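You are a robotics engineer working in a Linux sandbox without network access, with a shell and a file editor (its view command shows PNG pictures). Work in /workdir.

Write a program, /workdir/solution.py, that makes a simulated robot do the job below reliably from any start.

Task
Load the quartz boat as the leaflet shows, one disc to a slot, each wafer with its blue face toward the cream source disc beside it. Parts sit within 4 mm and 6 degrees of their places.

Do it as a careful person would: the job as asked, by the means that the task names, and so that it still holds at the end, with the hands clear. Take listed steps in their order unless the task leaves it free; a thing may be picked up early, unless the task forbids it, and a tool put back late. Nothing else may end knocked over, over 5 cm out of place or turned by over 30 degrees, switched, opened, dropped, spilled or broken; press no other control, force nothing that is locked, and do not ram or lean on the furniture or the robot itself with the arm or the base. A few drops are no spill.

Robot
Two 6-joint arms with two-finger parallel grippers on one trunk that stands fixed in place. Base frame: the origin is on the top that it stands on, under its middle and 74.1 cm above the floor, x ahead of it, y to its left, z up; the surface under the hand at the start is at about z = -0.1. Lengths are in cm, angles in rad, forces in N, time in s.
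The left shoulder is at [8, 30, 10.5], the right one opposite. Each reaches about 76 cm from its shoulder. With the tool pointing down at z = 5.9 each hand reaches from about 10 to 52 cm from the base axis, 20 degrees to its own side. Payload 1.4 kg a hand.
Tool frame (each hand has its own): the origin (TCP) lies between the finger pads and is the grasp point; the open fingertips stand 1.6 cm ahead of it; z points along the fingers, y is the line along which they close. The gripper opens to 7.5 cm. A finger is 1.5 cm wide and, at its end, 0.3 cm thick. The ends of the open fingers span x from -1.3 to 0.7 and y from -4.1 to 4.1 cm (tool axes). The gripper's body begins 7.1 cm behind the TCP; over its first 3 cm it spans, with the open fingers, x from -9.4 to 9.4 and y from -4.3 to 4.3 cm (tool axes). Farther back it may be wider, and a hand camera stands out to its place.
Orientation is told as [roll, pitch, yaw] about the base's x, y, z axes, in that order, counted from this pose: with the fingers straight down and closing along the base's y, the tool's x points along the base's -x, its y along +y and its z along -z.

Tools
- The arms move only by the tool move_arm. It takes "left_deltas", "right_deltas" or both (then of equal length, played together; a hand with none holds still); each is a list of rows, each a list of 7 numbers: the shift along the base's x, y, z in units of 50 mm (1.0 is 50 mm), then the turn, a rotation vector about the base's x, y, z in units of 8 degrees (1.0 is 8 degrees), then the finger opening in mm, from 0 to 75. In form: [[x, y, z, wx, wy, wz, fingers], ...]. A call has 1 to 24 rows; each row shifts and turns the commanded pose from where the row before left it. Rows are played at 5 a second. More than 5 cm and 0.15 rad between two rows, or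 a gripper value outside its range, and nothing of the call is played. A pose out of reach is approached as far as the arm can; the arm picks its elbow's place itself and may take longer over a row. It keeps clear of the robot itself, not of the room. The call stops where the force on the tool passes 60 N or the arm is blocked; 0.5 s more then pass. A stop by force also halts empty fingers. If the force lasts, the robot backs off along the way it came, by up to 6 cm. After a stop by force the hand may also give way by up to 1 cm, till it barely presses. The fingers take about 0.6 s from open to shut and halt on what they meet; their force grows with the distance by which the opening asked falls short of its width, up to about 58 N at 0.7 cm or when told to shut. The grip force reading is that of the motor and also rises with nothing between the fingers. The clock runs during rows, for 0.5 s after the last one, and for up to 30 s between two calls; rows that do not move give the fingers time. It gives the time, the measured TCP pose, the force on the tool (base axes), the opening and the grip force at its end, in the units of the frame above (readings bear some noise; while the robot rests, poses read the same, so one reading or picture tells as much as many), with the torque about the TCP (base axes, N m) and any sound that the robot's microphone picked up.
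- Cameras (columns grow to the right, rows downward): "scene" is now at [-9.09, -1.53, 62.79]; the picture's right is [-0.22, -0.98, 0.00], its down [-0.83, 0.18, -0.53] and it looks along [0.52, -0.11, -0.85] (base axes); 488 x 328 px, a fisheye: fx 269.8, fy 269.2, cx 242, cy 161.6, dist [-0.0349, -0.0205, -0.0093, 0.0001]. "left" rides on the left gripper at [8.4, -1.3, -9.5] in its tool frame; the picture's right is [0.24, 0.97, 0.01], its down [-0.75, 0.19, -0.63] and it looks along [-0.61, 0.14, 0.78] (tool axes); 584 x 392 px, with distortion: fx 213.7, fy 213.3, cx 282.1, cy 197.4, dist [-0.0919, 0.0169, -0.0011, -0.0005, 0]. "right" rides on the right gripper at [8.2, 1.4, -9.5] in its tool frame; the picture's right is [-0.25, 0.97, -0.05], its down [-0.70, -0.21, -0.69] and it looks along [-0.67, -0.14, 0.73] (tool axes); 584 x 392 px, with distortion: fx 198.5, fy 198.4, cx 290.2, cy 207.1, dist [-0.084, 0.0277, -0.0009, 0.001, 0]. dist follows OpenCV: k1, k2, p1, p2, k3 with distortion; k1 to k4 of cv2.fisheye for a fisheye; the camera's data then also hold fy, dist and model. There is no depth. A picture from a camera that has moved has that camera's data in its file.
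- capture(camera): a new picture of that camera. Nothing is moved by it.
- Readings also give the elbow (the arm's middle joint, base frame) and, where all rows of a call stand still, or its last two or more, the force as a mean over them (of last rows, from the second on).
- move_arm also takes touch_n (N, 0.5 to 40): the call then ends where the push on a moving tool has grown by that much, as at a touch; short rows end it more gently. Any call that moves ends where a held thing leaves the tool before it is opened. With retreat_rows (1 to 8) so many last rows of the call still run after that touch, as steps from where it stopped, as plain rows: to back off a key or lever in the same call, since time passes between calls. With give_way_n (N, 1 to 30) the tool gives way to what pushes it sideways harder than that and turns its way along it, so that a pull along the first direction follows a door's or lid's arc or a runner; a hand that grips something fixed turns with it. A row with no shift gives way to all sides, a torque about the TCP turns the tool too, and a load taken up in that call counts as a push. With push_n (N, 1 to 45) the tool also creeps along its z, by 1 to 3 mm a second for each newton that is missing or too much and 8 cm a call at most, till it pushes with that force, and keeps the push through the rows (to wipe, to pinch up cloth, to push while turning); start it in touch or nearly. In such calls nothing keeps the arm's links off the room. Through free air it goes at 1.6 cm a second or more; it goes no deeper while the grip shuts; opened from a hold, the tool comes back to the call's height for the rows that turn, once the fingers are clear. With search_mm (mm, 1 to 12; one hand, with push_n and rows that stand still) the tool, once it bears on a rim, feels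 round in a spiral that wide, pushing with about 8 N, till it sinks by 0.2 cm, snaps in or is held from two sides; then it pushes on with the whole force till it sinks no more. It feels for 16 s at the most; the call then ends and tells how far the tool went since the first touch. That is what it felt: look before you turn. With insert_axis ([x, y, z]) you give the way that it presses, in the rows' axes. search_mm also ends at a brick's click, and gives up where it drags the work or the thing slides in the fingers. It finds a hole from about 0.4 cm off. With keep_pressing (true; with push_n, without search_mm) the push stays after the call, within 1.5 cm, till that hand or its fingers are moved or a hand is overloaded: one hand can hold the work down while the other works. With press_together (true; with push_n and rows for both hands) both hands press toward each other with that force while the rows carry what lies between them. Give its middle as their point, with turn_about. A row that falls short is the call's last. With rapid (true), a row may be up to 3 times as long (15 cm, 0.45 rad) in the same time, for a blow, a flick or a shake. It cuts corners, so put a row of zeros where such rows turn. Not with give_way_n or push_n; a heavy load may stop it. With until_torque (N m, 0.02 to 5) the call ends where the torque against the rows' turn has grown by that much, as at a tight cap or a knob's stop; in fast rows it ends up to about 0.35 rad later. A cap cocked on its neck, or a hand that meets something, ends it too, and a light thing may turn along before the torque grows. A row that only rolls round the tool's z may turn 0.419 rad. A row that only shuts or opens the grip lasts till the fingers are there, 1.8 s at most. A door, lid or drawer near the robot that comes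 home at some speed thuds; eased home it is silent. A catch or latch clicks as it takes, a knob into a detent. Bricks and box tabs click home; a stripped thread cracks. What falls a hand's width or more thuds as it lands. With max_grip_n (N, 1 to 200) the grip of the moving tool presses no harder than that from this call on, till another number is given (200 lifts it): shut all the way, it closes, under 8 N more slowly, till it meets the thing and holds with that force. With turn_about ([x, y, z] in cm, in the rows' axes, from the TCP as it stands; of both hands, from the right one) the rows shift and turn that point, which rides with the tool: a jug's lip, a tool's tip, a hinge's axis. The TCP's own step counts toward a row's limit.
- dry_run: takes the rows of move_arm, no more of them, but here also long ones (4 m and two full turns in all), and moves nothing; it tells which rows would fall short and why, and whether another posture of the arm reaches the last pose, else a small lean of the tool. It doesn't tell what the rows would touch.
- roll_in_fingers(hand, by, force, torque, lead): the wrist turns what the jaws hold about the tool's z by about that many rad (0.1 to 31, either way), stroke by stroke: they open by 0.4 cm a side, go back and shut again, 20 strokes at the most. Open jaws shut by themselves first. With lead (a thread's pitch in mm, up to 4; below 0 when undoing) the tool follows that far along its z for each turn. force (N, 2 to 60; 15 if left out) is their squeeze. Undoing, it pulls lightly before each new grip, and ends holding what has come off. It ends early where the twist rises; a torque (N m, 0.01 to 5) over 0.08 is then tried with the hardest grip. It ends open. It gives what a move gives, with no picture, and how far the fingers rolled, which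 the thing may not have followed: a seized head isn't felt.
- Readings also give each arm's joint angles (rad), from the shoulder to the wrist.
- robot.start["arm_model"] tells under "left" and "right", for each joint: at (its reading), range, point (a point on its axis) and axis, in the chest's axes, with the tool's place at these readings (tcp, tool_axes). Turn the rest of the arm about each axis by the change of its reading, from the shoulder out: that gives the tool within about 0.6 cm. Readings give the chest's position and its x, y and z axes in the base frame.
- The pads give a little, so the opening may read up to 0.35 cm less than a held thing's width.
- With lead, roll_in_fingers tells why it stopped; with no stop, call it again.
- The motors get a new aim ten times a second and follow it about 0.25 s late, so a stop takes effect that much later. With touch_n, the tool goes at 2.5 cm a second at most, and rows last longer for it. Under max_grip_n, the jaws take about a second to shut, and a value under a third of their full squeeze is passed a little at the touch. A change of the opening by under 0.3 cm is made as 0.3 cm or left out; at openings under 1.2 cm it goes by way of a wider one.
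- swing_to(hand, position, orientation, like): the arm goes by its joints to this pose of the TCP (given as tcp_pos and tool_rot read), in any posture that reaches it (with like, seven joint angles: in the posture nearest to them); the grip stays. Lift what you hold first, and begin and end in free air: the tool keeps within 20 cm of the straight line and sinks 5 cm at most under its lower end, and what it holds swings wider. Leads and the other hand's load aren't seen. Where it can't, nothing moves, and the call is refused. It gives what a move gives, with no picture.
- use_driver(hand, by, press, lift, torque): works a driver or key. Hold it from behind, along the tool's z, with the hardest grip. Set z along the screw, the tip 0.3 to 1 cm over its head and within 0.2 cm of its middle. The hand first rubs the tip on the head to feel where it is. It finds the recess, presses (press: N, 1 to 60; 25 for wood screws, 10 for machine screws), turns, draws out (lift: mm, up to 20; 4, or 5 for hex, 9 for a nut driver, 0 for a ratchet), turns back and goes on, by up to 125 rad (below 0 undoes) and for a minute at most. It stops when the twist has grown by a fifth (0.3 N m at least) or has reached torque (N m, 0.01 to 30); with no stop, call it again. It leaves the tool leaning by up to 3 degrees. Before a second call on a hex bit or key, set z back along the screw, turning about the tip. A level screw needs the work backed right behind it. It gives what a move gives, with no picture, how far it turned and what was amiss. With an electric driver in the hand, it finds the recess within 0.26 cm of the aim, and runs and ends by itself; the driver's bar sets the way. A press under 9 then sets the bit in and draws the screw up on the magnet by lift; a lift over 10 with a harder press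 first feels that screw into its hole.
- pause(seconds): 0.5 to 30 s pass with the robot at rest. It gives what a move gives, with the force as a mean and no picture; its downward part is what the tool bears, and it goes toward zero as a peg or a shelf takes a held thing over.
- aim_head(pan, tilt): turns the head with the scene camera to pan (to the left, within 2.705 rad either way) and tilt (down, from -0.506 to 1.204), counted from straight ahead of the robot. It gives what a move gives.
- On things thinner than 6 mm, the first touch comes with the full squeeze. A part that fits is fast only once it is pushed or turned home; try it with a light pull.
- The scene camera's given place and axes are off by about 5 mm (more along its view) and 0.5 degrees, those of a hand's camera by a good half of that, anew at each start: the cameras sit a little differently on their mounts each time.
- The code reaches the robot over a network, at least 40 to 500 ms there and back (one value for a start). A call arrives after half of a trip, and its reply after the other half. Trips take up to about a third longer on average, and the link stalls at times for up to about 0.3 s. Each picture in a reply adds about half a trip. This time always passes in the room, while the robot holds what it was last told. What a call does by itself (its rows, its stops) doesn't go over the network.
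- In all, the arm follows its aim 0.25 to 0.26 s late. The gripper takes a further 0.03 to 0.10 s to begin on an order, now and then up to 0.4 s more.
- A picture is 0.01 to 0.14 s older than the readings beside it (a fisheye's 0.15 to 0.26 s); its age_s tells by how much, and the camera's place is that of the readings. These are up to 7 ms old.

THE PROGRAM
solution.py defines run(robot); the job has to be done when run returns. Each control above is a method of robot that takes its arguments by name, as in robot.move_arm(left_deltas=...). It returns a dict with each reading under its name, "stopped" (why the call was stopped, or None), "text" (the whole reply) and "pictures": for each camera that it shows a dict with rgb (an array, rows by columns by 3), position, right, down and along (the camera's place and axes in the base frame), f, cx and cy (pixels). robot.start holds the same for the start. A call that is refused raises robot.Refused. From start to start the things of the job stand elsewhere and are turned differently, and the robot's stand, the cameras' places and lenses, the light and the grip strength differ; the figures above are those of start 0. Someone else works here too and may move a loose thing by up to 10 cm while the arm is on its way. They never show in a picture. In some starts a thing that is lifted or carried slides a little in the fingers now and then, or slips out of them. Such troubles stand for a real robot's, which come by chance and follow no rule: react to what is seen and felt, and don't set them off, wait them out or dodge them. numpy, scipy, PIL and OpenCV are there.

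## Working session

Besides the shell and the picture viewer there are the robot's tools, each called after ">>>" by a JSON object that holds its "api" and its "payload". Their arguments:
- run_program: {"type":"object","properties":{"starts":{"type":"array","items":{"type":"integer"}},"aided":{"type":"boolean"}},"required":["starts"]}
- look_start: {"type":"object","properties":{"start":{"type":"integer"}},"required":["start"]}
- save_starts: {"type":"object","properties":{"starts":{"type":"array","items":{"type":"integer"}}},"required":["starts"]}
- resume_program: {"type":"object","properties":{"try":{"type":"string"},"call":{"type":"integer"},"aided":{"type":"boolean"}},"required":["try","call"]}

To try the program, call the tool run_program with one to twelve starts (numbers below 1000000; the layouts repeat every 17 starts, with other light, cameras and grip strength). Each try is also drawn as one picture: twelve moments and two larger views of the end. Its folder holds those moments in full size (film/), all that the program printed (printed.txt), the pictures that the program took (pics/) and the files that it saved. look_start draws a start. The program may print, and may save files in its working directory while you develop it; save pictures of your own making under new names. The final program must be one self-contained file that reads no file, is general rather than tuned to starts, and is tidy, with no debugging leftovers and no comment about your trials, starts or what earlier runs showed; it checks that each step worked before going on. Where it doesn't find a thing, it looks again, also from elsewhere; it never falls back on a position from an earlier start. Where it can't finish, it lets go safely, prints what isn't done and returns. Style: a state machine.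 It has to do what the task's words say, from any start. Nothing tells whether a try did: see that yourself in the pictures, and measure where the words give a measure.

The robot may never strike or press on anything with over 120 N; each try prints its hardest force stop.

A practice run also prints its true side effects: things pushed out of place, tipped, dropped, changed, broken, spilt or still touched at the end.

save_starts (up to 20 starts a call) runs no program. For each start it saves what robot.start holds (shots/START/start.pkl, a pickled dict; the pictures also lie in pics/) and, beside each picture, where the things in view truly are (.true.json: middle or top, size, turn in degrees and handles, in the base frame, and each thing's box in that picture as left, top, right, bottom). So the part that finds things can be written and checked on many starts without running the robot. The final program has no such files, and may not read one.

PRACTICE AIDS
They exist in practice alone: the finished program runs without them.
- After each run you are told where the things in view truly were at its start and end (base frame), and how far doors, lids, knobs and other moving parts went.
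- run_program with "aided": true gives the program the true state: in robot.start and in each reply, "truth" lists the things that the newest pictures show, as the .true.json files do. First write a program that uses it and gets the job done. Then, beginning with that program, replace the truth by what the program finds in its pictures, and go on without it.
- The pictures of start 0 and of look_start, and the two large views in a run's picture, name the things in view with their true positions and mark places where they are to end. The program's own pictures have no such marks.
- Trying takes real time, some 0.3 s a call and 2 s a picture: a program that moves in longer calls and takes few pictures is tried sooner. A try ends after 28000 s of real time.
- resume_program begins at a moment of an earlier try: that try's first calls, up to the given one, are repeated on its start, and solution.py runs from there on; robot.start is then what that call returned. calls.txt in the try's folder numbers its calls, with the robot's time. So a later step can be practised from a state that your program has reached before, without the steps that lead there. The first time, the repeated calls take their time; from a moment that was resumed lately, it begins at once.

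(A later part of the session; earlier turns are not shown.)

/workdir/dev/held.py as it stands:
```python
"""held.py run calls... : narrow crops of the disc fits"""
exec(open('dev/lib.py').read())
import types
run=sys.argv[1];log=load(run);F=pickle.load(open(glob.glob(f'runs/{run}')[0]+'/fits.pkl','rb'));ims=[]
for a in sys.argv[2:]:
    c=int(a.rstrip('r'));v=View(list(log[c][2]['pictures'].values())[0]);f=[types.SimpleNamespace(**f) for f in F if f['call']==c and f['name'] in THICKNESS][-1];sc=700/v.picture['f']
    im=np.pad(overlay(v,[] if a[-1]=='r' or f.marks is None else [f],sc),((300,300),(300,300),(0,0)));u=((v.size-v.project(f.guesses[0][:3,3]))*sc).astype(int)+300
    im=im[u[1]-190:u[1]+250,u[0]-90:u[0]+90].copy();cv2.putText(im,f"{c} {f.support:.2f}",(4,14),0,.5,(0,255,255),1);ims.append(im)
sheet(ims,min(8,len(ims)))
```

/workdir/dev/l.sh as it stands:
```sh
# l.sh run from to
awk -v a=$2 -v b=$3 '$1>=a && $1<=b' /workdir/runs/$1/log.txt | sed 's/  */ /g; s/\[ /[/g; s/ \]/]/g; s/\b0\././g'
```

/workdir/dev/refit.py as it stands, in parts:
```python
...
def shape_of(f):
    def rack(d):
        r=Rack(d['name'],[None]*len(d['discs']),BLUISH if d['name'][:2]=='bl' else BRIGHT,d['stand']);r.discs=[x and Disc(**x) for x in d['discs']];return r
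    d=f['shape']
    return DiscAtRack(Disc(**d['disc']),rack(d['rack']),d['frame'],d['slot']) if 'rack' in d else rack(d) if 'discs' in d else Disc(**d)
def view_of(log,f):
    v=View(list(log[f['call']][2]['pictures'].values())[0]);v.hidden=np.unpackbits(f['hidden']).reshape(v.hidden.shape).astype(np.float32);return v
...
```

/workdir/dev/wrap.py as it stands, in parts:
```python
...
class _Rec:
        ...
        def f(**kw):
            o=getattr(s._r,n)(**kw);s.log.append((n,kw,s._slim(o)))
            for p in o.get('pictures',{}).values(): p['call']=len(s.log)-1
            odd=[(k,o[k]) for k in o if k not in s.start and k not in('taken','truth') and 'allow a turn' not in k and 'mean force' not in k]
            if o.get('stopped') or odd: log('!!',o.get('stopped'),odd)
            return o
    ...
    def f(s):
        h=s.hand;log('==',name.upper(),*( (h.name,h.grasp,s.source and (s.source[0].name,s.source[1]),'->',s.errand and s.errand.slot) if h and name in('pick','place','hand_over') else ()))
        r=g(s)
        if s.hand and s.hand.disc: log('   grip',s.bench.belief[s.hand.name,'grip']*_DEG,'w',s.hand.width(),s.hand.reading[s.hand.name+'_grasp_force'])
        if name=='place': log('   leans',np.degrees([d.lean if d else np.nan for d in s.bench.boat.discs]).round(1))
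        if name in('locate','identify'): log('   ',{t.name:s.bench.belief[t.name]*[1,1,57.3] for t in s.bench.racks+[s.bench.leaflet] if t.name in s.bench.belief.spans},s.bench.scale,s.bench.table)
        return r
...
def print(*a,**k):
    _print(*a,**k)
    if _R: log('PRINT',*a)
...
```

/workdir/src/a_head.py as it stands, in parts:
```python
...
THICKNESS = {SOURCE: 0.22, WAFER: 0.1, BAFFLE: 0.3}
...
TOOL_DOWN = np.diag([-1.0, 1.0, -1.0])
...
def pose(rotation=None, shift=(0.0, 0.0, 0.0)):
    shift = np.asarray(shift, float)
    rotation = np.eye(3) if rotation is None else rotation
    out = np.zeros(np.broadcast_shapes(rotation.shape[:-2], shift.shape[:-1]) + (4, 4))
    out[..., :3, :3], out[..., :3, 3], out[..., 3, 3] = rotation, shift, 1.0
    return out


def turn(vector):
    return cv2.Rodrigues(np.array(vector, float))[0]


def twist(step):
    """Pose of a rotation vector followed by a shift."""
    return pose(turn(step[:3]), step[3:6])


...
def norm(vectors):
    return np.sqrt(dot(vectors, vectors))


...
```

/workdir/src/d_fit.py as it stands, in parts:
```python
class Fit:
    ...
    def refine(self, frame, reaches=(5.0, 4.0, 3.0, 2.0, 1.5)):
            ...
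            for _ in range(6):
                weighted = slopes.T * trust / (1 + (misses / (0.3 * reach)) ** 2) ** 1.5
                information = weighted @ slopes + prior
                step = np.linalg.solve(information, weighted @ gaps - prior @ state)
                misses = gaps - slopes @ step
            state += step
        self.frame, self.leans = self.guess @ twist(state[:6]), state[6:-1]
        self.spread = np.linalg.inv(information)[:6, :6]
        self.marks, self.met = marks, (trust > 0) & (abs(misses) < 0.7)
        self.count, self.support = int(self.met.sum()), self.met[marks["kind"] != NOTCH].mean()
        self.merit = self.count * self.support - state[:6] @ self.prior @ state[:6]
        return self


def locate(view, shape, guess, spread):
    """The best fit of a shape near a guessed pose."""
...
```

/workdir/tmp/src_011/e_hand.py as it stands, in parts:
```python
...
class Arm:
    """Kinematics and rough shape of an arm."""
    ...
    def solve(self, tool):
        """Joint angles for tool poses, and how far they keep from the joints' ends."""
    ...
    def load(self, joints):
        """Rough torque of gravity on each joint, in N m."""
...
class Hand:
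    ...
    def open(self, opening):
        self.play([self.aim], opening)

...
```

View /workdir/runs/012_start47/film.png

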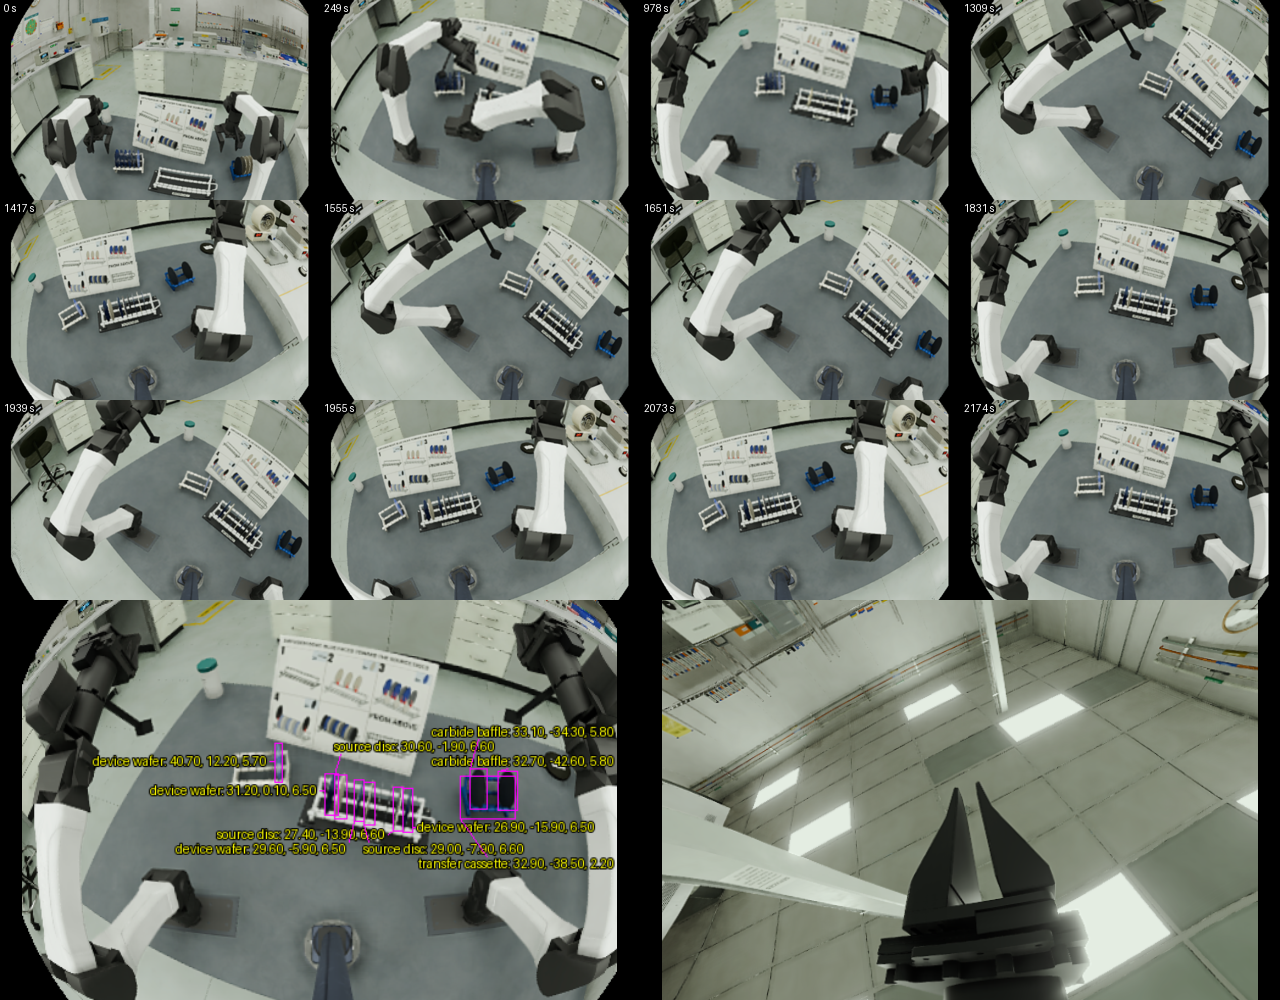

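```bash
cd /workdir && export OMP_NUM_THREADS=1 OPENBLAS_NUM_THREADS=1; sh dev/l.sh 012_start47 199 213 | cut -c1-140; cat dev/show.py; rm -f tmp/a.png; python dev/show.py 012_start47 3 1.0 204 207 210 213 314 618; python - <<'E'
import pickle
log=pickle.load(open('/workdir/runs/012_start47/log.pkl','rb'))
for c in list(range(205,213))+list(range(262,268)):
    n,k,o=log[c];print(c,n,o['left_width'],o['left_grasp_force'],o['left_wrist_force'],o['clock'],[x for x in o if 'sound' in x or 'heard' in x])
E
```

```text
199 fit r boat 131 .79 m 102 chi 1.3 [.02 .12 -.26 .02 .13 .06]
199 fit r boat 132 .80 m 106 chi .7 [-.02 .13 -.29 .02 .13 .06]
199 rec boat 0 None .25 .05 .26 .26 -1:.87/-.03 1:.52/.23 1:.59/.04 
199 rec boat 1 None .07 .07 .16 .02 -1:.88/-.03 1:.60/.04 1:.53/.17 
199 rec boat 2 ('s', 1) .79 .82 .82 .95 -1:.88/-.03 1:.98/-.03 1:1.02/-.02 
199 rec boat 3 None .21 .08 .03 .09 1:.96/-.03 -1:.86/-.04 1:.95/-.01 
199 rec boat 4 None .10 .05 .17 .08 -1:.87/-.04 1:.94/-.04 1:.83/.01 
199 rec boat 5 ('s', 1) .73 .85 .77 .86 -1:.86/-.04 1:.99/-.03 
199 rec boat 6 None .09 .02 .12 .05 1:.97/-.03 -1:.82/-.04 -1:1.00/.01 
199 rec boat 7 None .05 .10 .20 .06 -1:.82/-.04 1:.94/-.03 -1:.89/-.03 
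199 rec boat 8 ('s', 1) .85 .98 .75 .84 1:.98/-.02 -1:.82/-.05 -1:1.06/-.02 
199 rec boat 9 None .12 .06 .26 .06 1:.98/-.02 -1:.66/.04 -1:.59/.02 
199 rec boat 10 None .27 .08 .20 .06 1:.95/-.02 -1:.56/.03 -1:.65/.04 
199 == CHOOSE
199 == PICK left 78 ('white cassette', 0) -> 7
202 fit l white cassette 150 .63 m 90 chi 2.0 [-.25 .11 -.22 .02 -.27 -.11]
202 fit l white cassette 147 .62 m 91 chi .8 [-.13 .06 -.26 .01 -.3 -.07]
202 l off [.13 3.39] [-.76 .26 .34 2.4 -.07 2.39] lag .07 F 2
203 l off [.02 .25] [.02 -.2 .02 -.24 -.02 .03] lag .17 F 2
204 fit l white cassette 136 .57 m 75 chi 1.5 [-.06 -.06 -.17 .12 -.11 -.01]
204 fit l white cassette 138 .58 m 79 chi .4 [. -.04 -.22 .13 -.12 .01]
204 l off [.12 .17] [.16 -.14 .13 -.17 -.11 .] lag .17 F 2
204 l off [.14 2.87] [.16 -.14 .13 .57 -.13 2.81] lag .17 F 2
205 l off [.06 .2] [.21 .13 .2 -.07 -.05 .18] lag .19 F 1
206 l off [.05 .07] [.17 .11 .12 -.03 .03 .05] lag .23 F 1
207 fit l white cassette 147 .61 m 90 chi .5 [-.03 -.01 .01 -.04 -. -.]
207 fit l white cassette 153 .64 m 97 chi .4 [-.02 -.05 -.12 -.04 -.01 .]
207 l off [.04 .06] [-.18 .13 .3 -.03 .02 .05] lag .23 F 1
210 fit l wafer 36 .46 m 8 chi 3.0 [-.24 -.93 .57 .08 -.12 -.45] sd [2.46 .17 .19]
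210 fit l wafer 36 .46 m 8 chi 3.0 [-.24 -.93 .57 .08 -.12 -.45] sd [2.46 .17 .19]
210 fit l wafer 38 .46 m 8 chi 3.1 [-1.87 -.86 .71 .08 -.1 -.84] sd [3.8 .23 .26]
213 fit l wafer 0 .00 m -0 chi .0 [-. -. -. . . .] sd [2.5 .31 .3]
213 fit l wafer 0 .00 m -0 chi .0 [-. -. -. . . .] sd [2.5 .31 .3]
213 fit l wafer 2 .02 m -2 chi 1.2 [-1.88 -.2 .05 .03 -.32 -.47] sd [3.8 .28 .29]
213 PRINT Setback in PICK: the wafer does not show in the left hand
213 == RECOVER
"""show.py run cols zoom call[:x,y] ...  overlays of fits; zoom 1 = whole picture"""
exec(open('dev/lib.py').read())
import types
run=sys.argv[1];log=load(run);F=pickle.load(open(glob.glob(f'runs/{run}')[0]+'/fits.pkl','rb'));sc=float(sys.argv[3]);ims=[]
for a in sys.argv[4:]:
    raw=a.endswith('r');a=a.rstrip('r');c=int(a.split(':')[0]);v=View(list(log[c][2]['pictures'].values())[0]);fs=[types.SimpleNamespace(**f) for f in F if f['call']==c and f['marks'] is not None]
    im=overlay(v,[] if raw else fs,sc,'scene' not in log[c][2]['pictures'])
    if sc>1:
        u=np.array(eval(a.split(':')[1])) if ':' in a else v.size-v.project(fs[0].frame[:3,3]);u=(u*sc).astype(int);u=np.clip(u,250,np.array(im.shape[1::-1])-250);im=im[u[1]-250:u[1]+250,u[0]-250:u[0]+250].copy()
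    cv2.putText(im,f"{c} "+' '.join(f'{f.support:.2f}' for f in fs),(4,14),0,.5,(0,255,255),1);ims.append(im)
sheet(ims,int(sys.argv[2]))
205 move_arm 1.23 0.0 [-0.2, -0.8, 0.7] 442.8 []
206 move_arm 1.23 0.1 [-0.9, 0.4, 0.4] 443.6 []Traceback (most recent call last):
  File "<stdin>", line 4, in <module>
KeyError: 'left_width'
```

View /workdir/tmp/a.png

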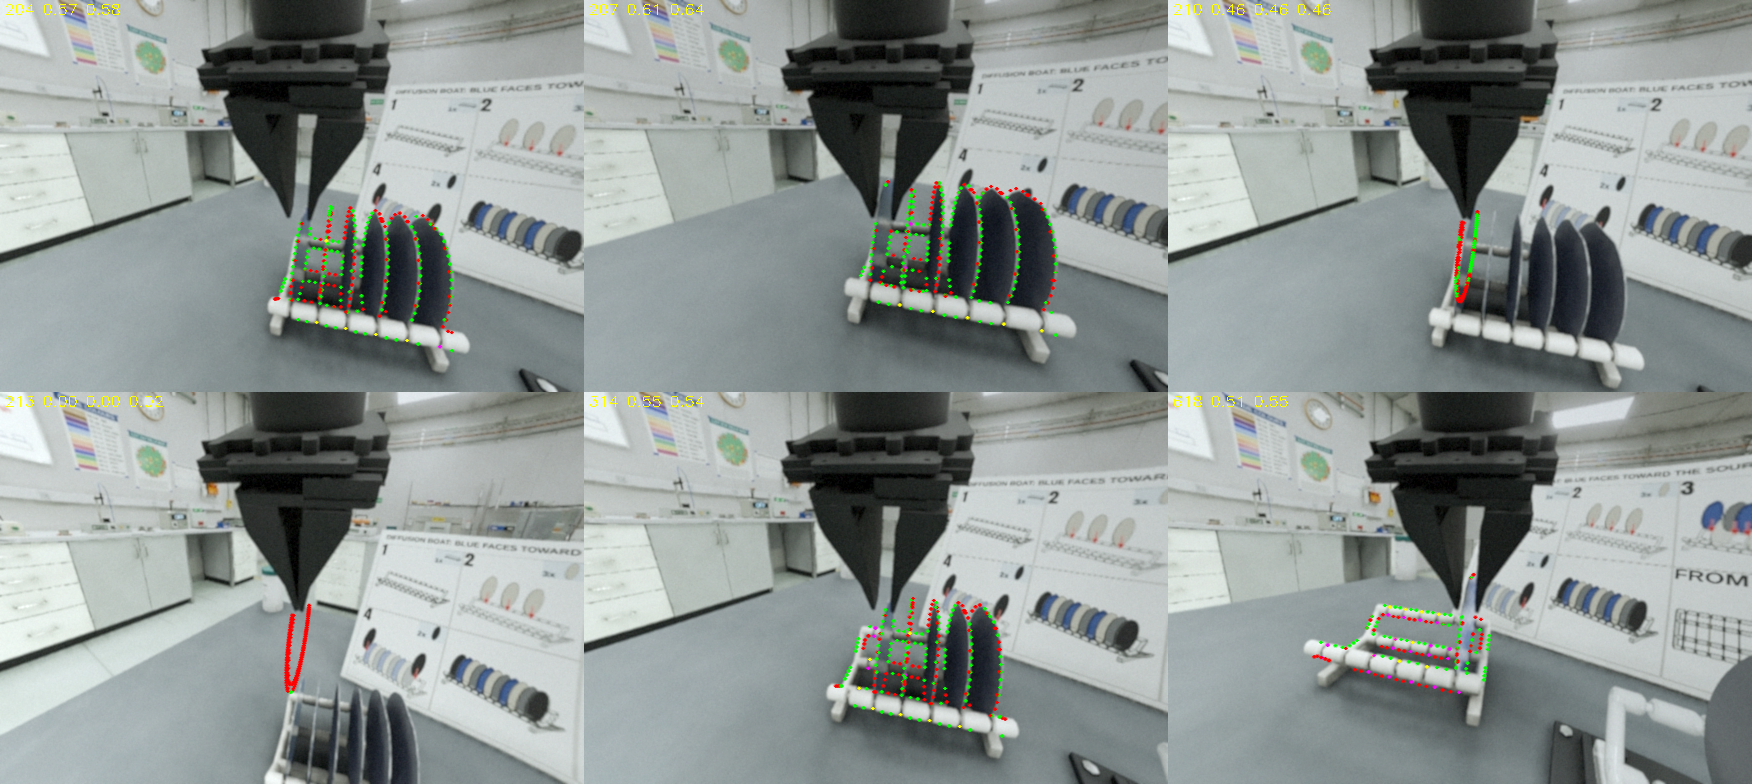

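```bash
cd /workdir && export OMP_NUM_THREADS=1 OPENBLAS_NUM_THREADS=1; rm -f tmp/a.png; python dev/show.py 012_start47 3 2.5 207 314 618; python - <<'E'
import pickle
log=pickle.load(open('/workdir/runs/012_start47/log.pkl','rb'))
for c in list(range(206,213))+list(range(260,266)):
    n,k,o=log[c]
    if n=='move_arm': print(c,n,len(k['left_deltas']),k['left_deltas'][0][6],o['left_width'],o['left_grasp_force'],o['left_wrist_force'],o['clock'],o['left_tcp_pos'],o['stopped'])
print(log[209][2]['text'][:900])
E
sh dev/l.sh 012_start47 0 71 | grep -v " rec \|==" | cut -c1-120 | awk '!s[$1 $4]++' | tail -32; grep "{'boat" runs/012_start47/log.txt | head -3 | cut -c1-250
```

```text
206 move_arm 1 12.0 1.23 0.1 [-0.9, 0.4, 0.4] 443.6 [38.23, 22.64, 9.12] None
208 move_arm 3 0.0 0.1 0.1 [0.5, 0.4, 0.0] 446.0 [38.23, 22.67, 8.99] None
209 move_arm 11 0.0 0.1 0.1 [-0.1, -1.3, -1.4] 448.8 [38.45, 22.67, 11.87] None
211 move_arm 7 0.0 0.1 0.1 [-3.0, 2.0, -4.1] 451.5 [38.49, 22.54, 15.19] None
212 move_arm 9 0.0 0.1 0.0 [-1.5, 0.2, -1.8] 453.9 [38.37, 22.58, 20.99] None
261 move_arm 7 12.0 1.19 0.0 [-4.5, 0.3, -1.8] 581.6 [37.86, 22.49, 8.94] None
262 move_arm 1 12.0 1.19 0.0 [0.0, 0.1, 0.5] 582.5 [37.97, 22.47, 8.83] None
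264 move_arm 3 0.0 0.0 45.2 [-0.4, 0.6, 0.3] 585.0 [37.98, 22.47, 8.74] None
265 move_arm 11 0.0 0.0 45.8 [0.5, 0.7, -1.7] 587.9 [37.96, 22.39, 11.49] None
clock: 448.8
left_tcp_pos: [38.45, 22.67, 11.87]
left_tool_rot: [0.063, -0.462, 0.005]
left_wrist_force: [-0.1, -1.3, -1.4]
left_ft_torque: [-0.04, 0.04, 0.01]
left_width: 0.1
left_grasp_force: 0.1
left_joint angles: [0.281, -0.003, 0.0, 1.874, 0.841, 1.758, 0.26]
left_elbow: [7.8, 29.5, 36.91]
right_tcp_pos: [34.53, -29.31, 45.16]
right_tool_rot: [3.044, -1.316, -3.023]
right_wrist_force: [-0.5, 0.9, -0.6]
right_ft_torque: [0.01, 0.03, 0.0]
right_width: 1.23
right_grasp_force: 0.1
right_joint angles: [0.024, -0.785, 0.0, 1.997, 0.105, 1.578, 0.023]
right_elbow: [-10.71, -30.39, 29.19]
left joints allow a turn about the tool's z of: [2.443, -1.745]
chest position: [0.01, -0.02, 10.49]
chest axes: [[1.0, 0.0, 0.0], [0.0, 1.0, 0.0], [0.0, 0.0, 1.0]]
head pan, tilt: [-0.002, 0.979]
14 fit l boat 186 .97 m 176 chi 1.9 [-.03 .19 .12 .25 .23 .38]
17 fit l fingers 45 .70 m 30 chi 1.4 [.25 -.21 .3 -.01 .01 .04]
17 fit l boat 187 .97 m 180 chi 1.1 [-.71 -.07 .03 .18 .16 -.3]
20 fit l fingers 62 .97 m 60 chi .3 [-.01 -.02 .02 .01 -. .01]
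20 fit l boat 228 .94 m 213 chi 1.3 [.21 -.16 -.08 .06 .2 .13]
23 fit l fingers 61 .95 m 58 chi .7 [.06 -.1 -.01 -.03 -.01 -.01]
23 fit l boat 184 .97 m 176 chi 1.9 [-.39 -.09 .2 -.08 -.03 -.06]
25 fit l fingers 59 .92 m 54 chi .9 [.16 -.01 .22 .01 . -.01]
25 fit l boat 232 .97 m 224 chi .8 [-.11 .1 .11 -.1 . -.1]
28 fit r fingers 63 .98 m 59 chi 1.6 [-.01 -.09 -.21 .09 -.28 .28]
28 fit r boat 201 .99 m 197 chi 1.2 [-.98 -1.12 -.16 .27 -1.09 -.74]
30 fit r fingers 63 .98 m 61 chi .8 [-.1 -.12 -.26 . -.02 .01]
30 fit r boat 201 .98 m 193 chi 2.0 [-.29 .74 -.17 -.18 .05 .22]
33 fit r fingers 63 .98 m 61 chi .8 [.05 -.24 .08 -. . .01]
33 fit r boat 239 .93 m 219 chi 2.0 [.31 .53 .19 -.25 .11 .25]
35 fit r fingers 56 .88 m 49 chi .5 [-.06 -.12 -.03 -. .01 -.01]
35 fit r boat 167 .98 m 162 chi 1.6 [.09 .15 .17 -.19 -.03 .11]
38 fit r fingers 60 .94 m 55 chi 1.0 [-.19 -.09 -.19 .01 .01 .02]
38 fit r boat 265 .96 m 252 chi 1.7 [-.09 -.25 -.28 .17 .01 -.21]
42 fit r fingers 63 .98 m 62 chi .5 [-.01 -.06 .05 .01 .02 .01]
42 fit r boat 221 .89 m 194 chi 1.3 [.18 .16 -.16 -. .15 .05]
46 fit l boat 201 .85 m 172 chi .4 [-.04 .05 -.05 -.02 -.03 -.03]
48 fit l boat 173 .95 m 164 chi 1.0 [.13 -.1 .15 -.03 .14 .06]
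51 fit r boat 201 .95 m 189 chi 1.7 [-.33 .22 .03 -.09 -.1 .02]
54 fit r boat 194 .97 m 186 chi 1.4 [-.04 -.23 -.08 .08 .01 -.14]
56 fit r blue cassette 171 .83 m 137 chi 2.5 [-.42 -.05 -3.49 1.41 -.2 -.19]
58 fit r blue cassette 135 .73 m 97 chi 1.3 [-.19 .06 .09 -.09 -.07 -.12]
61 fit r blue cassette 112 .65 m 70 chi 1.8 [-.38 .07 -.15 .04 -.17 -.17]
64 fit l white cassette 153 .68 m 102 chi 1.5 [.1 -.15 -2.87 1.14 1.51 .03]
66 fit l white cassette 142 .70 m 97 chi 1.7 [-.01 .03 .38 -.08 .19 -.04]
71 fit r white cassette 188 .90 m 168 chi 1.0 [.03 .1 -.13 .09 .18 .08]
71 {'boat': array([29.85, -8.57, -105.53]), 'blue cassette': array([32.96, -39.27, -93.4]), 'white cassette': array([41.
10     {'boat': array([  29.  ,   -7.5 , -104.01]), 'blue cassette': array([ 33.  , -38.  , -90.01]), 'white cassette': array([ 40.  ,  17.5 , -86.01]), 'leaflet': array([  47.88,   -1.15, -110.01])} 0.98 0.0
71     {'boat': array([  29.85,   -8.57, -105.53]), 'blue cassette': array([ 32.96, -39.27, -93.4 ]), 'white cassette': array([ 41.69,  16.63, -88.33]), 'leaflet': array([  47.88,   -1.15, -110.01])} 0.9369096089412903 -0.0634214635988844
226     {'boat': array([  29.  ,   -7.5 , -104.01]), 'blue cassette': array([ 33.  , -37.5 , -94.01]), 'white cassette': array([ 39.5 ,  18.  , -90.01]), 'leaflet': array([  47.88,   -0.65, -110.01])} 0.9374066055915239 0.10718753983285247
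```

View /workdir/tmp/a.png

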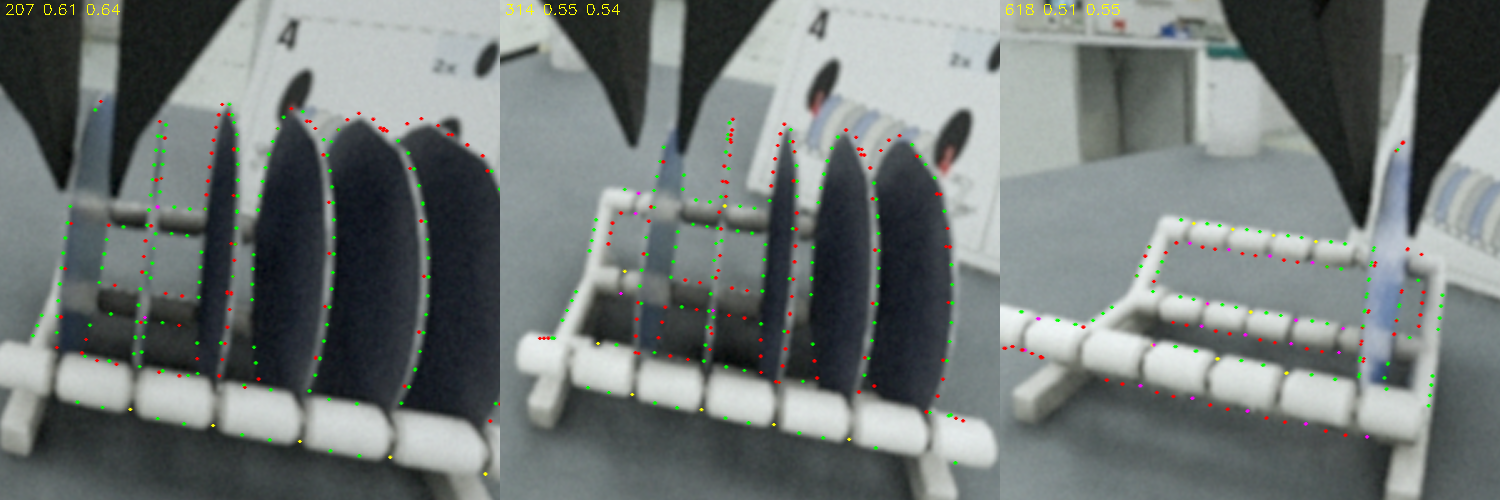

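```bash
cd /workdir && export OMP_NUM_THREADS=1 OPENBLAS_NUM_THREADS=1; cat > dev/grips.py <<'E'
import pickle,glob,sys
for d in sorted(sum((glob.glob(f'runs/{r}') for r in sys.argv[1:]),[])):
    log=pickle.load(open(d+'/log.pkl','rb'));out=[]
    for c,(n,k,o) in enumerate(log):
        if n=='move_arm' and 'max_grip_n' in k:
            h='left' if 'left_deltas' in k else 'right';nx=next(x[2] for x in log[c+1:] if x[0]=='move_arm')
            out.append(f"{c}{h[0]}:{o[h+'_width']*100:.0f}/{o[h+'_grasp_force']:.0f}"+(f">{nx[h+'_grasp_force']:.0f}" if abs(nx[h+'_grasp_force']-o[h+'_grasp_force'])>3 else ''))
    print(d[5:],*out)
E
python dev/grips.py '011*' '012*' 009_start15 009_start11
```

```text
009_start11 67r:13/29 105r:12/28 148r:13/28 184l:1/55 200r:2/37 235l:7/10 253r:2/41
009_start15 69r:9/36>24 114r:14/25 148r:14/25 180l:9/8 197r:3/38 222l:3/36 267l:3/38 305l:0/58 321r:3/40 346l:0/47 377l:9/4 391r:3/42 410l:0/52 452l:9/3 491l:9/6 525r:26/31 562r:26/25
011_start11 76r:13/29 114r:13/28 151r:13/28 189l:7/8 206r:2/36 250l:8/7 269r:2/34 309l:4/27 325r:2/41 370l:0/49 409l:8/4 461r:0/55 509r:25/28 549r:25/28
011_start12 83l:14/25 125r:12/25 167r:12/24 222l:0/58 264l:0/44 307l:0/58 341l:10/3 355r:2/40 373l:0/51 429l:10/2 446r:2/40 466l:0/49 508l:10/4 524r:0/52 543l:2/34 583l:24/25 619r:24/31 709l:2/31
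011_start14 79r:15/26 115r:15/26 158r:14/26 198l:2/44 211r:6/15 250l:1/50 291l:2/34 308r:9/6 352l:7/11 368r:6/18 385l:4/28 401r:4/29 442l:3/29 457r:8/8 473l:7/14 488r:4/26 532l:9/3 580r:27/25 626r:26/26
011_start30 78r:9/59 120r:12/24 157r:12/24 210l:0/59 257l:0/58 301l:9/4 345l:6/7 361r:3/39 406l:0/59 425r:3/43 476l:6/9 492r:3/37 536r:22/25 582r:22/26
012_start114 85l:15/25 120r:10/58 158r:15/25 212l:0/58 247l:10/5 283l:7/8 321l:7/9 337r:3/39 353l:0/58 392l:10/2 405r:3/44 423l:3/30 460l:0/58 476r:3/42 490l:3/46 550l:25/24 594r:25/23
012_start131 90l:15/25 127r:15/25 167r:11/24 222l:0/59 258l:0/58 293l:4/40 329l:0/58 343r:4/39 357l:0/45 396l:8/2 409r:4/38 427l:0/44 468l:0/58 481r:4/43 499l:4/31 555l:23/25 594r:27/24
012_start47 83r:10/33>59 123r:14/25 160r:10/40 208l:10/0 264l:0/45 278r:3/38 362l:3/18 379r:3/43 470l:7/12 513l:7/11 559l:7/12 575r:0/44>0
012_start62 75r:12/29 111r:12/28 147r:12/28 207l:9/3 222r:3/38 261l:3/23 276r:3/38 324l:6/15 340r:0/40 390l:6/18 426l:0/55 490r:9/1 541r:26/28 660r:23/29
```

```bash
cd /workdir && export OMP_NUM_THREADS=1 OPENBLAS_NUM_THREADS=1; cat > dev/grips.py <<'E'
import pickle,glob,sys
for d in sorted(sum((glob.glob(f'runs/{r}') for r in sys.argv[1:]),[])):
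    log=pickle.load(open(d+'/log.pkl','rb'));out=[];H={}
    for c,(n,k,o) in enumerate(log):
        if n!='move_arm': continue
        for h in('left','right'):
            if h+'_deltas' in k:
                if k[h+'_deltas'][-1][6]==0: H.setdefault(h,(c,[]))
                elif h in H: c0,f=H.pop(h);out.append(f'{f[0]:.0f}'+(f'({min(f[1:] or f):.0f}-{max(f):.0f})' if max(f)-min(f)>8 else ''))
            if h in H: H[h][1].append(o[h+'_grasp_force'])
    print(d[5:],*out)
E
python dev/grips.py '011*' '012*'; sh dev/l.sh 012_start47 567 578 | cut -c1-130; sh dev/l.sh 012_start62 547 606 | grep -v " rec \|{" | awk '$1<557 || $1>588'| cut -c1-130
```

```text
011_start11 29 28 28 8 36 7 34 27 41 49 4 55 28 28
011_start12 25 25 24 58 44 58 3 40 51 2 40 49 4 52 34 25 31 31
011_start14 26 26 26 44 15 50 34 6 11 18 28 29 29 8 14 26 3 25 26
011_start30 59 24 24 59 58 4 7 39 59 43 9 37 25 26
012_start114 25 58 25 58 5 8 9 39 58 2(2-58) 44 30 58 42 46 24 23
012_start131 25 25 24 59 58 40 58 39 45 2(1-58) 38 44 58 43 31 25 24
012_start47 33(58-60) 25 40 0 45 38 18 43 12 11 44 12
012_start62 29 28 28 3 38 23 38 15 40 18 55 1 28 29
567 fit l wafer 51 .68 m 32 chi 1.7 [-.02 .34 -.06 .03 .15 -.23] sd [2.5 .17 .16]
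568 r off [.54 2.59] [.12 -.03 -.03 .09 -.53 2.59] lag .55 F 5
569 r off [.07 .11] [.28 -.13 .03 .03 -.06 .1] lag .64 F 1
570 fit r wafer 59 .79 m 44 chi 1.5 [-.58 -.34 -.3 -.02 -.2 -.09] sd [2.47 .1 .29]
570 r off [.07 .18] [.24 .13 .29 .01 -.04 .18] lag .64 F 1
570 r off [.08 3.18] [.24 .13 .29 .02 -.06 3.18] lag .64 F 1
571 r off [.13 .06] [-.1 -.12 -.09 .04 .13 -.04] lag .55 F 1
572 r off [.11 .09] [-.1 -.13 -.1 -.02 .1 -.09] lag .47 F 2
574 fit r wafer 63 .66 m 38 chi 1.7 [.07 .31 -.27 -.02 .29 .27] sd [2.26 .05 .24]
574 r off [.04 .19] [-.33 -.35 -.16 .06 .02 -.17] lag .48 F 1
576 fit r wafer 24 .55 m 11 chi 1.5 [-.56 .57 -.27 -.04 .12 .06] sd [2.29 .2 .21]
576 fit r wafer 24 .55 m 11 chi 1.5 [-.56 .57 -.27 -.04 .12 .06] sd [2.29 .2 .21]
576 fit r wafer 28 .62 m 14 chi 2.0 [-1.47 .75 -.42 -.07 .12 .14] sd [3.48 .24 .26]
577 PRINT Setback in HAND_OVER: the right hand has missed the wafer
577 == RECOVER
550 fit r boat 171 .83 m 139 chi 1.8 [.02 .13 -.32 .08 .01 .01]
550 fit r baffle 82 .99 m 81 chi .5 [.01 -.04 .01 .01 .07 -.1] sd [2.5 .12 .13]
551 fit l boat 115 .85 m 95 chi 1.5 [-.37 .04 -.06 .02 -.17 -.17]
551 fit l baffle 85 .99 m 83 chi 1.2 [-.13 -.04 -.01 .01 .05 -.16] sd [1.02 .01 .01]
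552 r off [.14 1.08] [-.5 -1. .84 -.23 .08 1.02] lag .82 F 2
553 r off [.06 .46] [-.54 -.41 .24 -.31 .03 -.32] lag 1.21 F 5
554 fit r boat 242 .87 m 209 chi 1.2 [.08 .13 -.05 .03 .05 .08]
554 fit r baffle 78 .99 m 77 chi .3 [.01 .04 .05 -.01 .03 .05] sd [2.52 .11 .12]
555 fit l boat 54 .83 m 45 chi .3 [-.03 -.02 .01 . .01 -.]
555 fit l baffle 68 .92 m 61 chi 1.4 [-.08 -.23 -.11 .04 -.03 .04] sd [1.09 .01 .02]
555 r off [.06 .53] [-.69 -.52 .35 -.41 .01 -.3] lag 1.21 F 5
555 PRINT Setback in PLACE: the right hand does not line up
555 == RECOVER
589 fit r boat 277 .87 m 236 chi 2.1 [-.11 .02 .36 -.13 -.15 -.03]
592 fit l boat 209 .84 m 170 chi 2.3 [-.01 -.07 .13 -.01 -.04 -.01]
592 exam .91
592 leans [. -.3 1.7 -.2 -1.2 .8 .5 -.4 .6 -.9 nan]
592 == CHOOSE
592 == PICK right 77 ('blue cassette', 4) -> 10
595 fit r blue cassette 110 .92 m 84 chi 4.1 [-.61 .12 .11 -.1 -.37 -.22]
595 fit r blue cassette 109 .92 m 95 chi 2.3 [-.33 .01 .15 -.1 -.42 -.19]
595 r off [.21 4.45] [.23 6.87 -.9 2.95 .15 3.] lag .96 F 1
596 r off [.1 .08] [.51 -. .04 .01 .07 .08] lag 1.01 F 1
597 fit r blue cassette 119 .91 m 104 chi 2.2 [-.18 -.07 .2 -.15 .08 -.06]
597 r off [.23 .18] [.39 .13 -.13 -.06 .2 .16] lag 1.01 F 1
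597 PRINT Setback in PICK: the right hand does not line up
597 == RECOVER
599 == CHOOSE
599 == PICK right 79 ('blue cassette', 4) -> 10
601 fit r blue cassette 113 .90 m 95 chi 2.7 [-.35 -.05 -.13 .11 -.15 -.21]
601 r off [.14 4.4] [.49 1.88 -.74 3.45 -.08 2.62] lag .74 F 7
602 r off [.08 .06] [.32 -.08 .06 .01 .07 -.06] lag .78 F 3
603 fit r blue cassette 125 .97 m 119 chi 1.6 [-.19 -.11 .05 .01 -.07 -.07]
603 r off [.03 .1] [.16 .07 .13 .08 .02 -.05] lag .78 F 3
603 r off [.03 2.84] [.16 .07 .13 .94 .02 2.68] lag .78 F 3
604 r off [.31 .29] [-.12 .17 .27 .04 .29 .28] lag 1.08 F 2
605 fit r blue cassette 111 .90 m 95 chi 2.0 [-.19 -.06 .12 -.09 . -.1]
605 r off [.4 .38] [-.1 .33 .1 .07 .39 .36] lag 1.08 F 2
605 PRINT Setback in PICK: the right hand does not line up
605 == RECOVER
```

```bash
cd /workdir && export OMP_NUM_THREADS=1 OPENBLAS_NUM_THREADS=1; cat > dev/lag.py <<'E'
exec(open('dev/lib.py').read())
for d in sorted(sum((glob.glob(f'runs/{r}') for r in sys.argv[1:]),[])):
    log=pickle.load(open(d+'/log.pkl','rb'));txt=open(d+'/log.txt').read().split('\n');offs={int(l.split()[0]) for l in txt if ' off ' in l}
    for h,y in(('left',30),('right',-30)):
        A=Arm((6,y,10.5));rd=lambda o:pose(Rotation.from_euler('xyz',o[h+'_tool_rot']).as_matrix()@TOOL_DOWN,o[h+'_tcp_pos']);T=rd(log[0][2]);R=[]
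        for c,(n,k,o) in enumerate(log):
            if h+'_deltas' not in k: continue
            for r in np.array(k[h+'_deltas']): T=pose(turn(np.radians(r[3:6]*8))@T[:3,:3],T[:3,3]+5*r[:3])
            q=A.solve(rd(o))[0];R.append((c,c in offs,*(T-rd(o))[:3,3],*np.degrees(A.solve(T)[0]-q),*A.load(q)))
        R=np.array(R);S=R[R[:,1]>0];print(d[5:],h[0],'d',np.percentile(S[:,2:5],[0,50,100],axis=0).T.round(1).tolist(),'dq sd',S[:,5:11].std(0).round(1))
        if '62' in d and h=='right': print(R[(R[:,0]>535)&(R[:,0]<612)][:,[0,1,2,3,4,5,6,7,8,9,10]][::2].round(1))
E
python dev/lag.py '012*'
```

```text
012_start114 l d [[-0.2, 0.0, 0.3], [-0.1, 0.2, 0.5], [-0.6, -0.1, 0.3]] dq sd [0.4 0.5 1.  0.7 0.3 0.4]
012_start114 r d [[-0.2, 0.0, 0.1], [-0.3, -0.1, 0.1], [-0.2, 0.0, 0.5]] dq sd [0.2 0.3 0.4 0.5 0.4 0.3]
012_start131 l d [[-0.6, -0.3, 0.1], [-0.1, 0.1, 0.2], [-0.4, 0.0, 0.5]] dq sd [0.4 0.4 0.5 0.4 0.3 0.4]
012_start131 r d [[-0.1, 0.1, 0.3], [-0.1, 0.0, 0.2], [-0.3, -0.1, 0.5]] dq sd [0.1 0.5 0.3 0.4 0.3 0.2]
012_start47 l d [[-0.1, 0.1, 0.3], [-0.0, 0.1, 0.3], [-0.1, 0.2, 0.7]] dq sd [0.2 0.4 0.3 0.4 0.2 0.3]
012_start47 r d [[-0.2, 0.0, 0.2], [-0.2, -0.1, -0.0], [-0.7, -0.2, 0.1]] dq sd [0.2 0.4 0.6 0.5 0.3 0.3]
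012_start62 l d [[-0.2, 0.0, 0.1], [-0.2, -0.1, 0.2], [-0.2, 0.0, 0.4]] dq sd [0.2 0.3 0.3 0.3 0.2 0.3]
012_start62 r d [[-0.1, 0.2, 0.7], [-0.2, -0.0, 0.2], [-0.3, -0.0, 1.0]] dq sd [0.3 0.4 0.6 0.5 0.3 0.3]
[[536.    1.    0.2  -0.   -0.   -0.1   0.6  -0.7   0.3   0.2   0. ]
 [539.    1.    0.2   0.    0.   -0.1   0.7  -0.8   0.5   0.4   0. ]
 [542.    0.    0.8  -0.    1.   -0.2   0.1  -1.8  -0.1   0.4   0.3]
 [545.    0.    0.7  -0.1   0.7  -0.1   0.6  -1.8  -0.3   0.3  -0.1]
 [552.    1.    0.6   0.1   0.6  -0.5  -0.2  -0.7  -0.4  -0.3  -0.2]
 [558.    0.    0.7  -0.    1.1  -0.7  -1.   -0.4  -0.9  -0.1  -0.3]
 [560.    0.   -0.3  -0.1   1.8  -0.6   0.   -0.5  -3.3   0.5   0.1]
 [563.    0.    0.4  -0.    1.7  -0.5   0.3  -0.8  -3.    0.7   0.1]
 [567.    0.    0.5  -0.    0.8  -0.3  -0.6  -0.   -1.4  -0.6  -0.7]
 [572.    1.    0.5   0.1   0.8  -0.5  -0.6  -0.6  -0.5   0.1  -0.5]
 [574.    0.    0.6   0.1   1.   -0.6  -0.8  -0.5  -0.7  -0.2  -0.4]
 [580.    1.    0.7   0.1   0.8  -0.5  -0.7  -0.3  -1.   -0.5  -0.3]
 [584.    1.    0.7   0.1   0.7  -0.5  -0.5  -0.4  -0.8  -0.5  -0.3]
 [588.    0.    0.3  -0.1   0.4  -0.4  -0.2  -0.4   0.    0.   -0.3]
 [591.    0.    0.3  -0.    0.2  -0.3   0.   -0.3  -0.3  -0.1  -0.4]
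 [596.    1.    0.3  -0.   -0.2   0.1   0.8  -0.6  -0.   -0.1   0.3]
 [599.    0.    0.2   0.1   0.1   0.4   0.3   0.   -0.7  -0.4   0.1]
 [602.    1.    0.2  -0.1   0.1   0.1   0.5  -0.7   0.2  -0.2   0.2]
 [606.    0.    0.3   0.    0.3   0.1   0.4  -0.9   0.3   0.1   0.3]
 [608.    0.    0.2   0.    0.2   0.1   0.4   0.1  -1.   -0.1   0.4]]
```

```bash
cd /workdir && export OMP_NUM_THREADS=1 OPENBLAS_NUM_THREADS=1; cat > dev/lag.py <<'E'
exec(open('dev/lib.py').read())
for d in sorted(sum((glob.glob(f'runs/{r}') for r in sys.argv[1:]),[])):
    log=pickle.load(open(d+'/log.pkl','rb'));txt=open(d+'/log.txt').read().split('\n');out=[]
    st=sorted({int(l.split()[0]) for l in txt if ' == ' in l})
    for h,y in(('left',30),('right',-30)):
        offs=sorted({int(l.split()[0]) for l in txt if f' {h[0]} off ' in l})
        rd=lambda o:np.array(o[h+'_tcp_pos']);T=rd(log[0][2]);R=[np.zeros(3)]
        for c,(n,k,o) in enumerate(log[1:]):
            if h+'_deltas' in k: T=T+5*np.array(k[h+'_deltas'])[:,:3].sum(0);R.append(T-rd(o))
            else: R.append(R[-1])
        for a,b in zip(st,st[1:]):
            cs=[c for c in offs if a<c<=b]
            if cs: out.append(round(max(norm(R[c]-R[cs[0]]) for c in cs),2))
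    print(d[5:],*sorted(out)[-4:])
E
python dev/lag.py '009*' '011*' '012*' | tr '\n' ';'; rm -f tmp/a.png; python dev/held.py 012_start47 567 570 574 576 576r 293 300 300r
```

```text
009_start10 0.45 0.46 0.49 0.62;009_start11 0.38 0.4 0.42 0.51;009_start12 0.15 0.37 0.65;009_start14 0.27 0.3 0.43 0.49;009_start15 0.56 0.61 0.62 0.66;009_start16 0.28 0.28 0.29 0.51;009_start30 0.29;009_start9 0.39 0.44 0.5 0.78;011_start11 0.42 0.54 0.59 0.69;011_start12 0.46 0.46 0.49 0.52;011_start14 0.43 0.49 0.57 0.64;011_start30 0.46 0.46 0.47 0.52;012_start114 0.34 0.5 0.58 0.85;012_start131 0.57 0.57 0.62 0.69;012_start47 0.33 0.34 0.35 0.62;012_start62 0.44 0.48 0.54 0.61;
```

View /workdir/tmp/a.png

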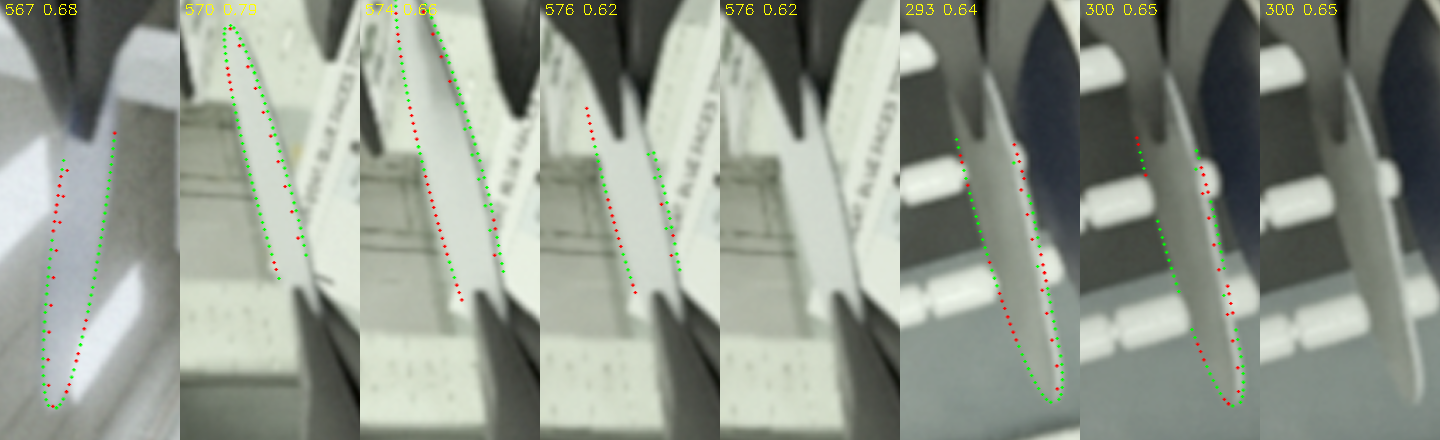

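```bash
cd /workdir && export OMP_NUM_THREADS=1 OPENBLAS_NUM_THREADS=1; sed -i 's/        self.marks, self.met = marks, (trust > 0) & (abs(misses) < 0.7)/        self.marks, self.met = marks, (trust > 0) \& (abs(misses) < 0.7); self.miss=np.where(trust>0,abs(misses),9)[marks["kind"]!=NOTCH]/' src/d_fit.py; cat > dev/t_sup.py <<'E'
exec(open('dev/refit.py').read().split("if __name__")[0])
g=np.random.default_rng(0);R={}
sup=lambda f:[(getattr(f,'miss',np.ones(1)*9)<t).mean() for t in(.7,1.,1.3)]
for run in sys.argv[1:]:
    log=load(run);F=pickle.load(open(glob.glob(f'runs/{run}')[0]+'/fits.pkl','rb'));seen=set();F=[f for f in F if not f['exam'] and f['name']!='fingers' and f['call']<620 and not ((f['call'],f['name']) in seen or seen.add((f['call'],f['name'])))]
    for k in('R','D'):
        S=sorted([f for f in F if (f['name'] in THICKNESS)==(k=='D') and f['support']>.47],key=lambda f:f['support'])
        for f in S[:12]: R.setdefault(k+' true low',[]).append(sup(locate(view_of(log,f),shape_of(f),f['guesses'][0],f['spread'])))
        for f in g.permutation(S)[:50]:
            a=g.uniform(0,6.28);r=g.uniform(2,10)
            if k=='R':
                off=twist([0,0,g.normal(0,.1),r*np.cos(a),r*np.sin(a),0]);x=locate(view_of(log,f),shape_of(f),f['guesses'][0]@off,f['spread']+np.diag([0,0,.04,.5,.5,0])**2)
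                if norm((x.frame-f['frame'])[:3,3])>.6: R.setdefault('R false',[]).append(sup(x)+[r*np.cos(a),r*np.sin(a)])
            else:
                sh=shape_of(f);x=locate(view_of(log,f),getattr(sh,'disc',sh),twist([0,g.choice([-1,1])*g.uniform(.25,.5),0,0,0,0])@f['guesses'][0],f['spread']+np.diag([.05,0,0,0,.3,.3])**2);R.setdefault('D false',[]).append(sup(x))
for k,v in R.items(): print(k,len(v),np.percentile(np.array(v)[:,:3],[0,10,50] if 'true' in k else [50,90,95,100],axis=0).T.round(2).tolist())
print(np.array(sorted(R['R false'])[-6:]))
E
python dev/t_sup.py 012_start47 011_start12 > tmp/o1 & python dev/t_sup.py 012_start131 012_start62; wait; cat tmp/o1
```

```text
R true low 24 [[0.69, 0.71, 0.74], [0.74, 0.76, 0.82], [0.77, 0.78, 0.88]]
R false 74 [[0.18, 0.33, 0.54, 0.89], [0.22, 0.4, 0.58, 0.94], [0.24, 0.45, 0.61, 0.95]]
D true low 24 [[0.64, 0.7, 0.74], [0.69, 0.73, 0.77], [0.73, 0.75, 0.82]]
D false 100 [[0.2, 0.39, 0.43, 0.49], [0.25, 0.46, 0.52, 0.58], [0.29, 0.53, 0.57, 0.66]]
[[ 0.49  0.49  0.5   8.11 -1.23]
 [ 0.5   0.55  0.57  8.17  0.33]
 [ 0.6   0.64  0.68 -9.16  1.62]
 [ 0.65  0.69  0.72 -7.95  0.01]
 [ 0.67  0.72  0.74  1.98 -1.26]
 [ 0.89  0.94  0.95 -4.   -1.59]]
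R true low 24 [[0.51, 0.55, 0.59], [0.58, 0.64, 0.7], [0.61, 0.74, 0.81]]
R false 72 [[0.16, 0.49, 0.58, 0.89], [0.2, 0.53, 0.63, 0.91], [0.22, 0.55, 0.66, 0.93]]
D true low 24 [[0.51, 0.61, 0.65], [0.63, 0.68, 0.76], [0.67, 0.74, 0.81]]
D false 100 [[0.17, 0.33, 0.35, 0.45], [0.22, 0.38, 0.42, 0.6], [0.25, 0.44, 0.48, 0.7]]
[[ 0.54  0.59  0.61 -7.95  0.01]
 [ 0.55  0.62  0.66  5.51 -1.35]
 [ 0.62  0.65  0.67  9.34 -0.52]
 [ 0.63  0.7   0.77 -4.52  0.88]
 [ 0.74  0.77  0.8   9.67  2.12]
 [ 0.89  0.91  0.93 -4.   -2.73]]
```

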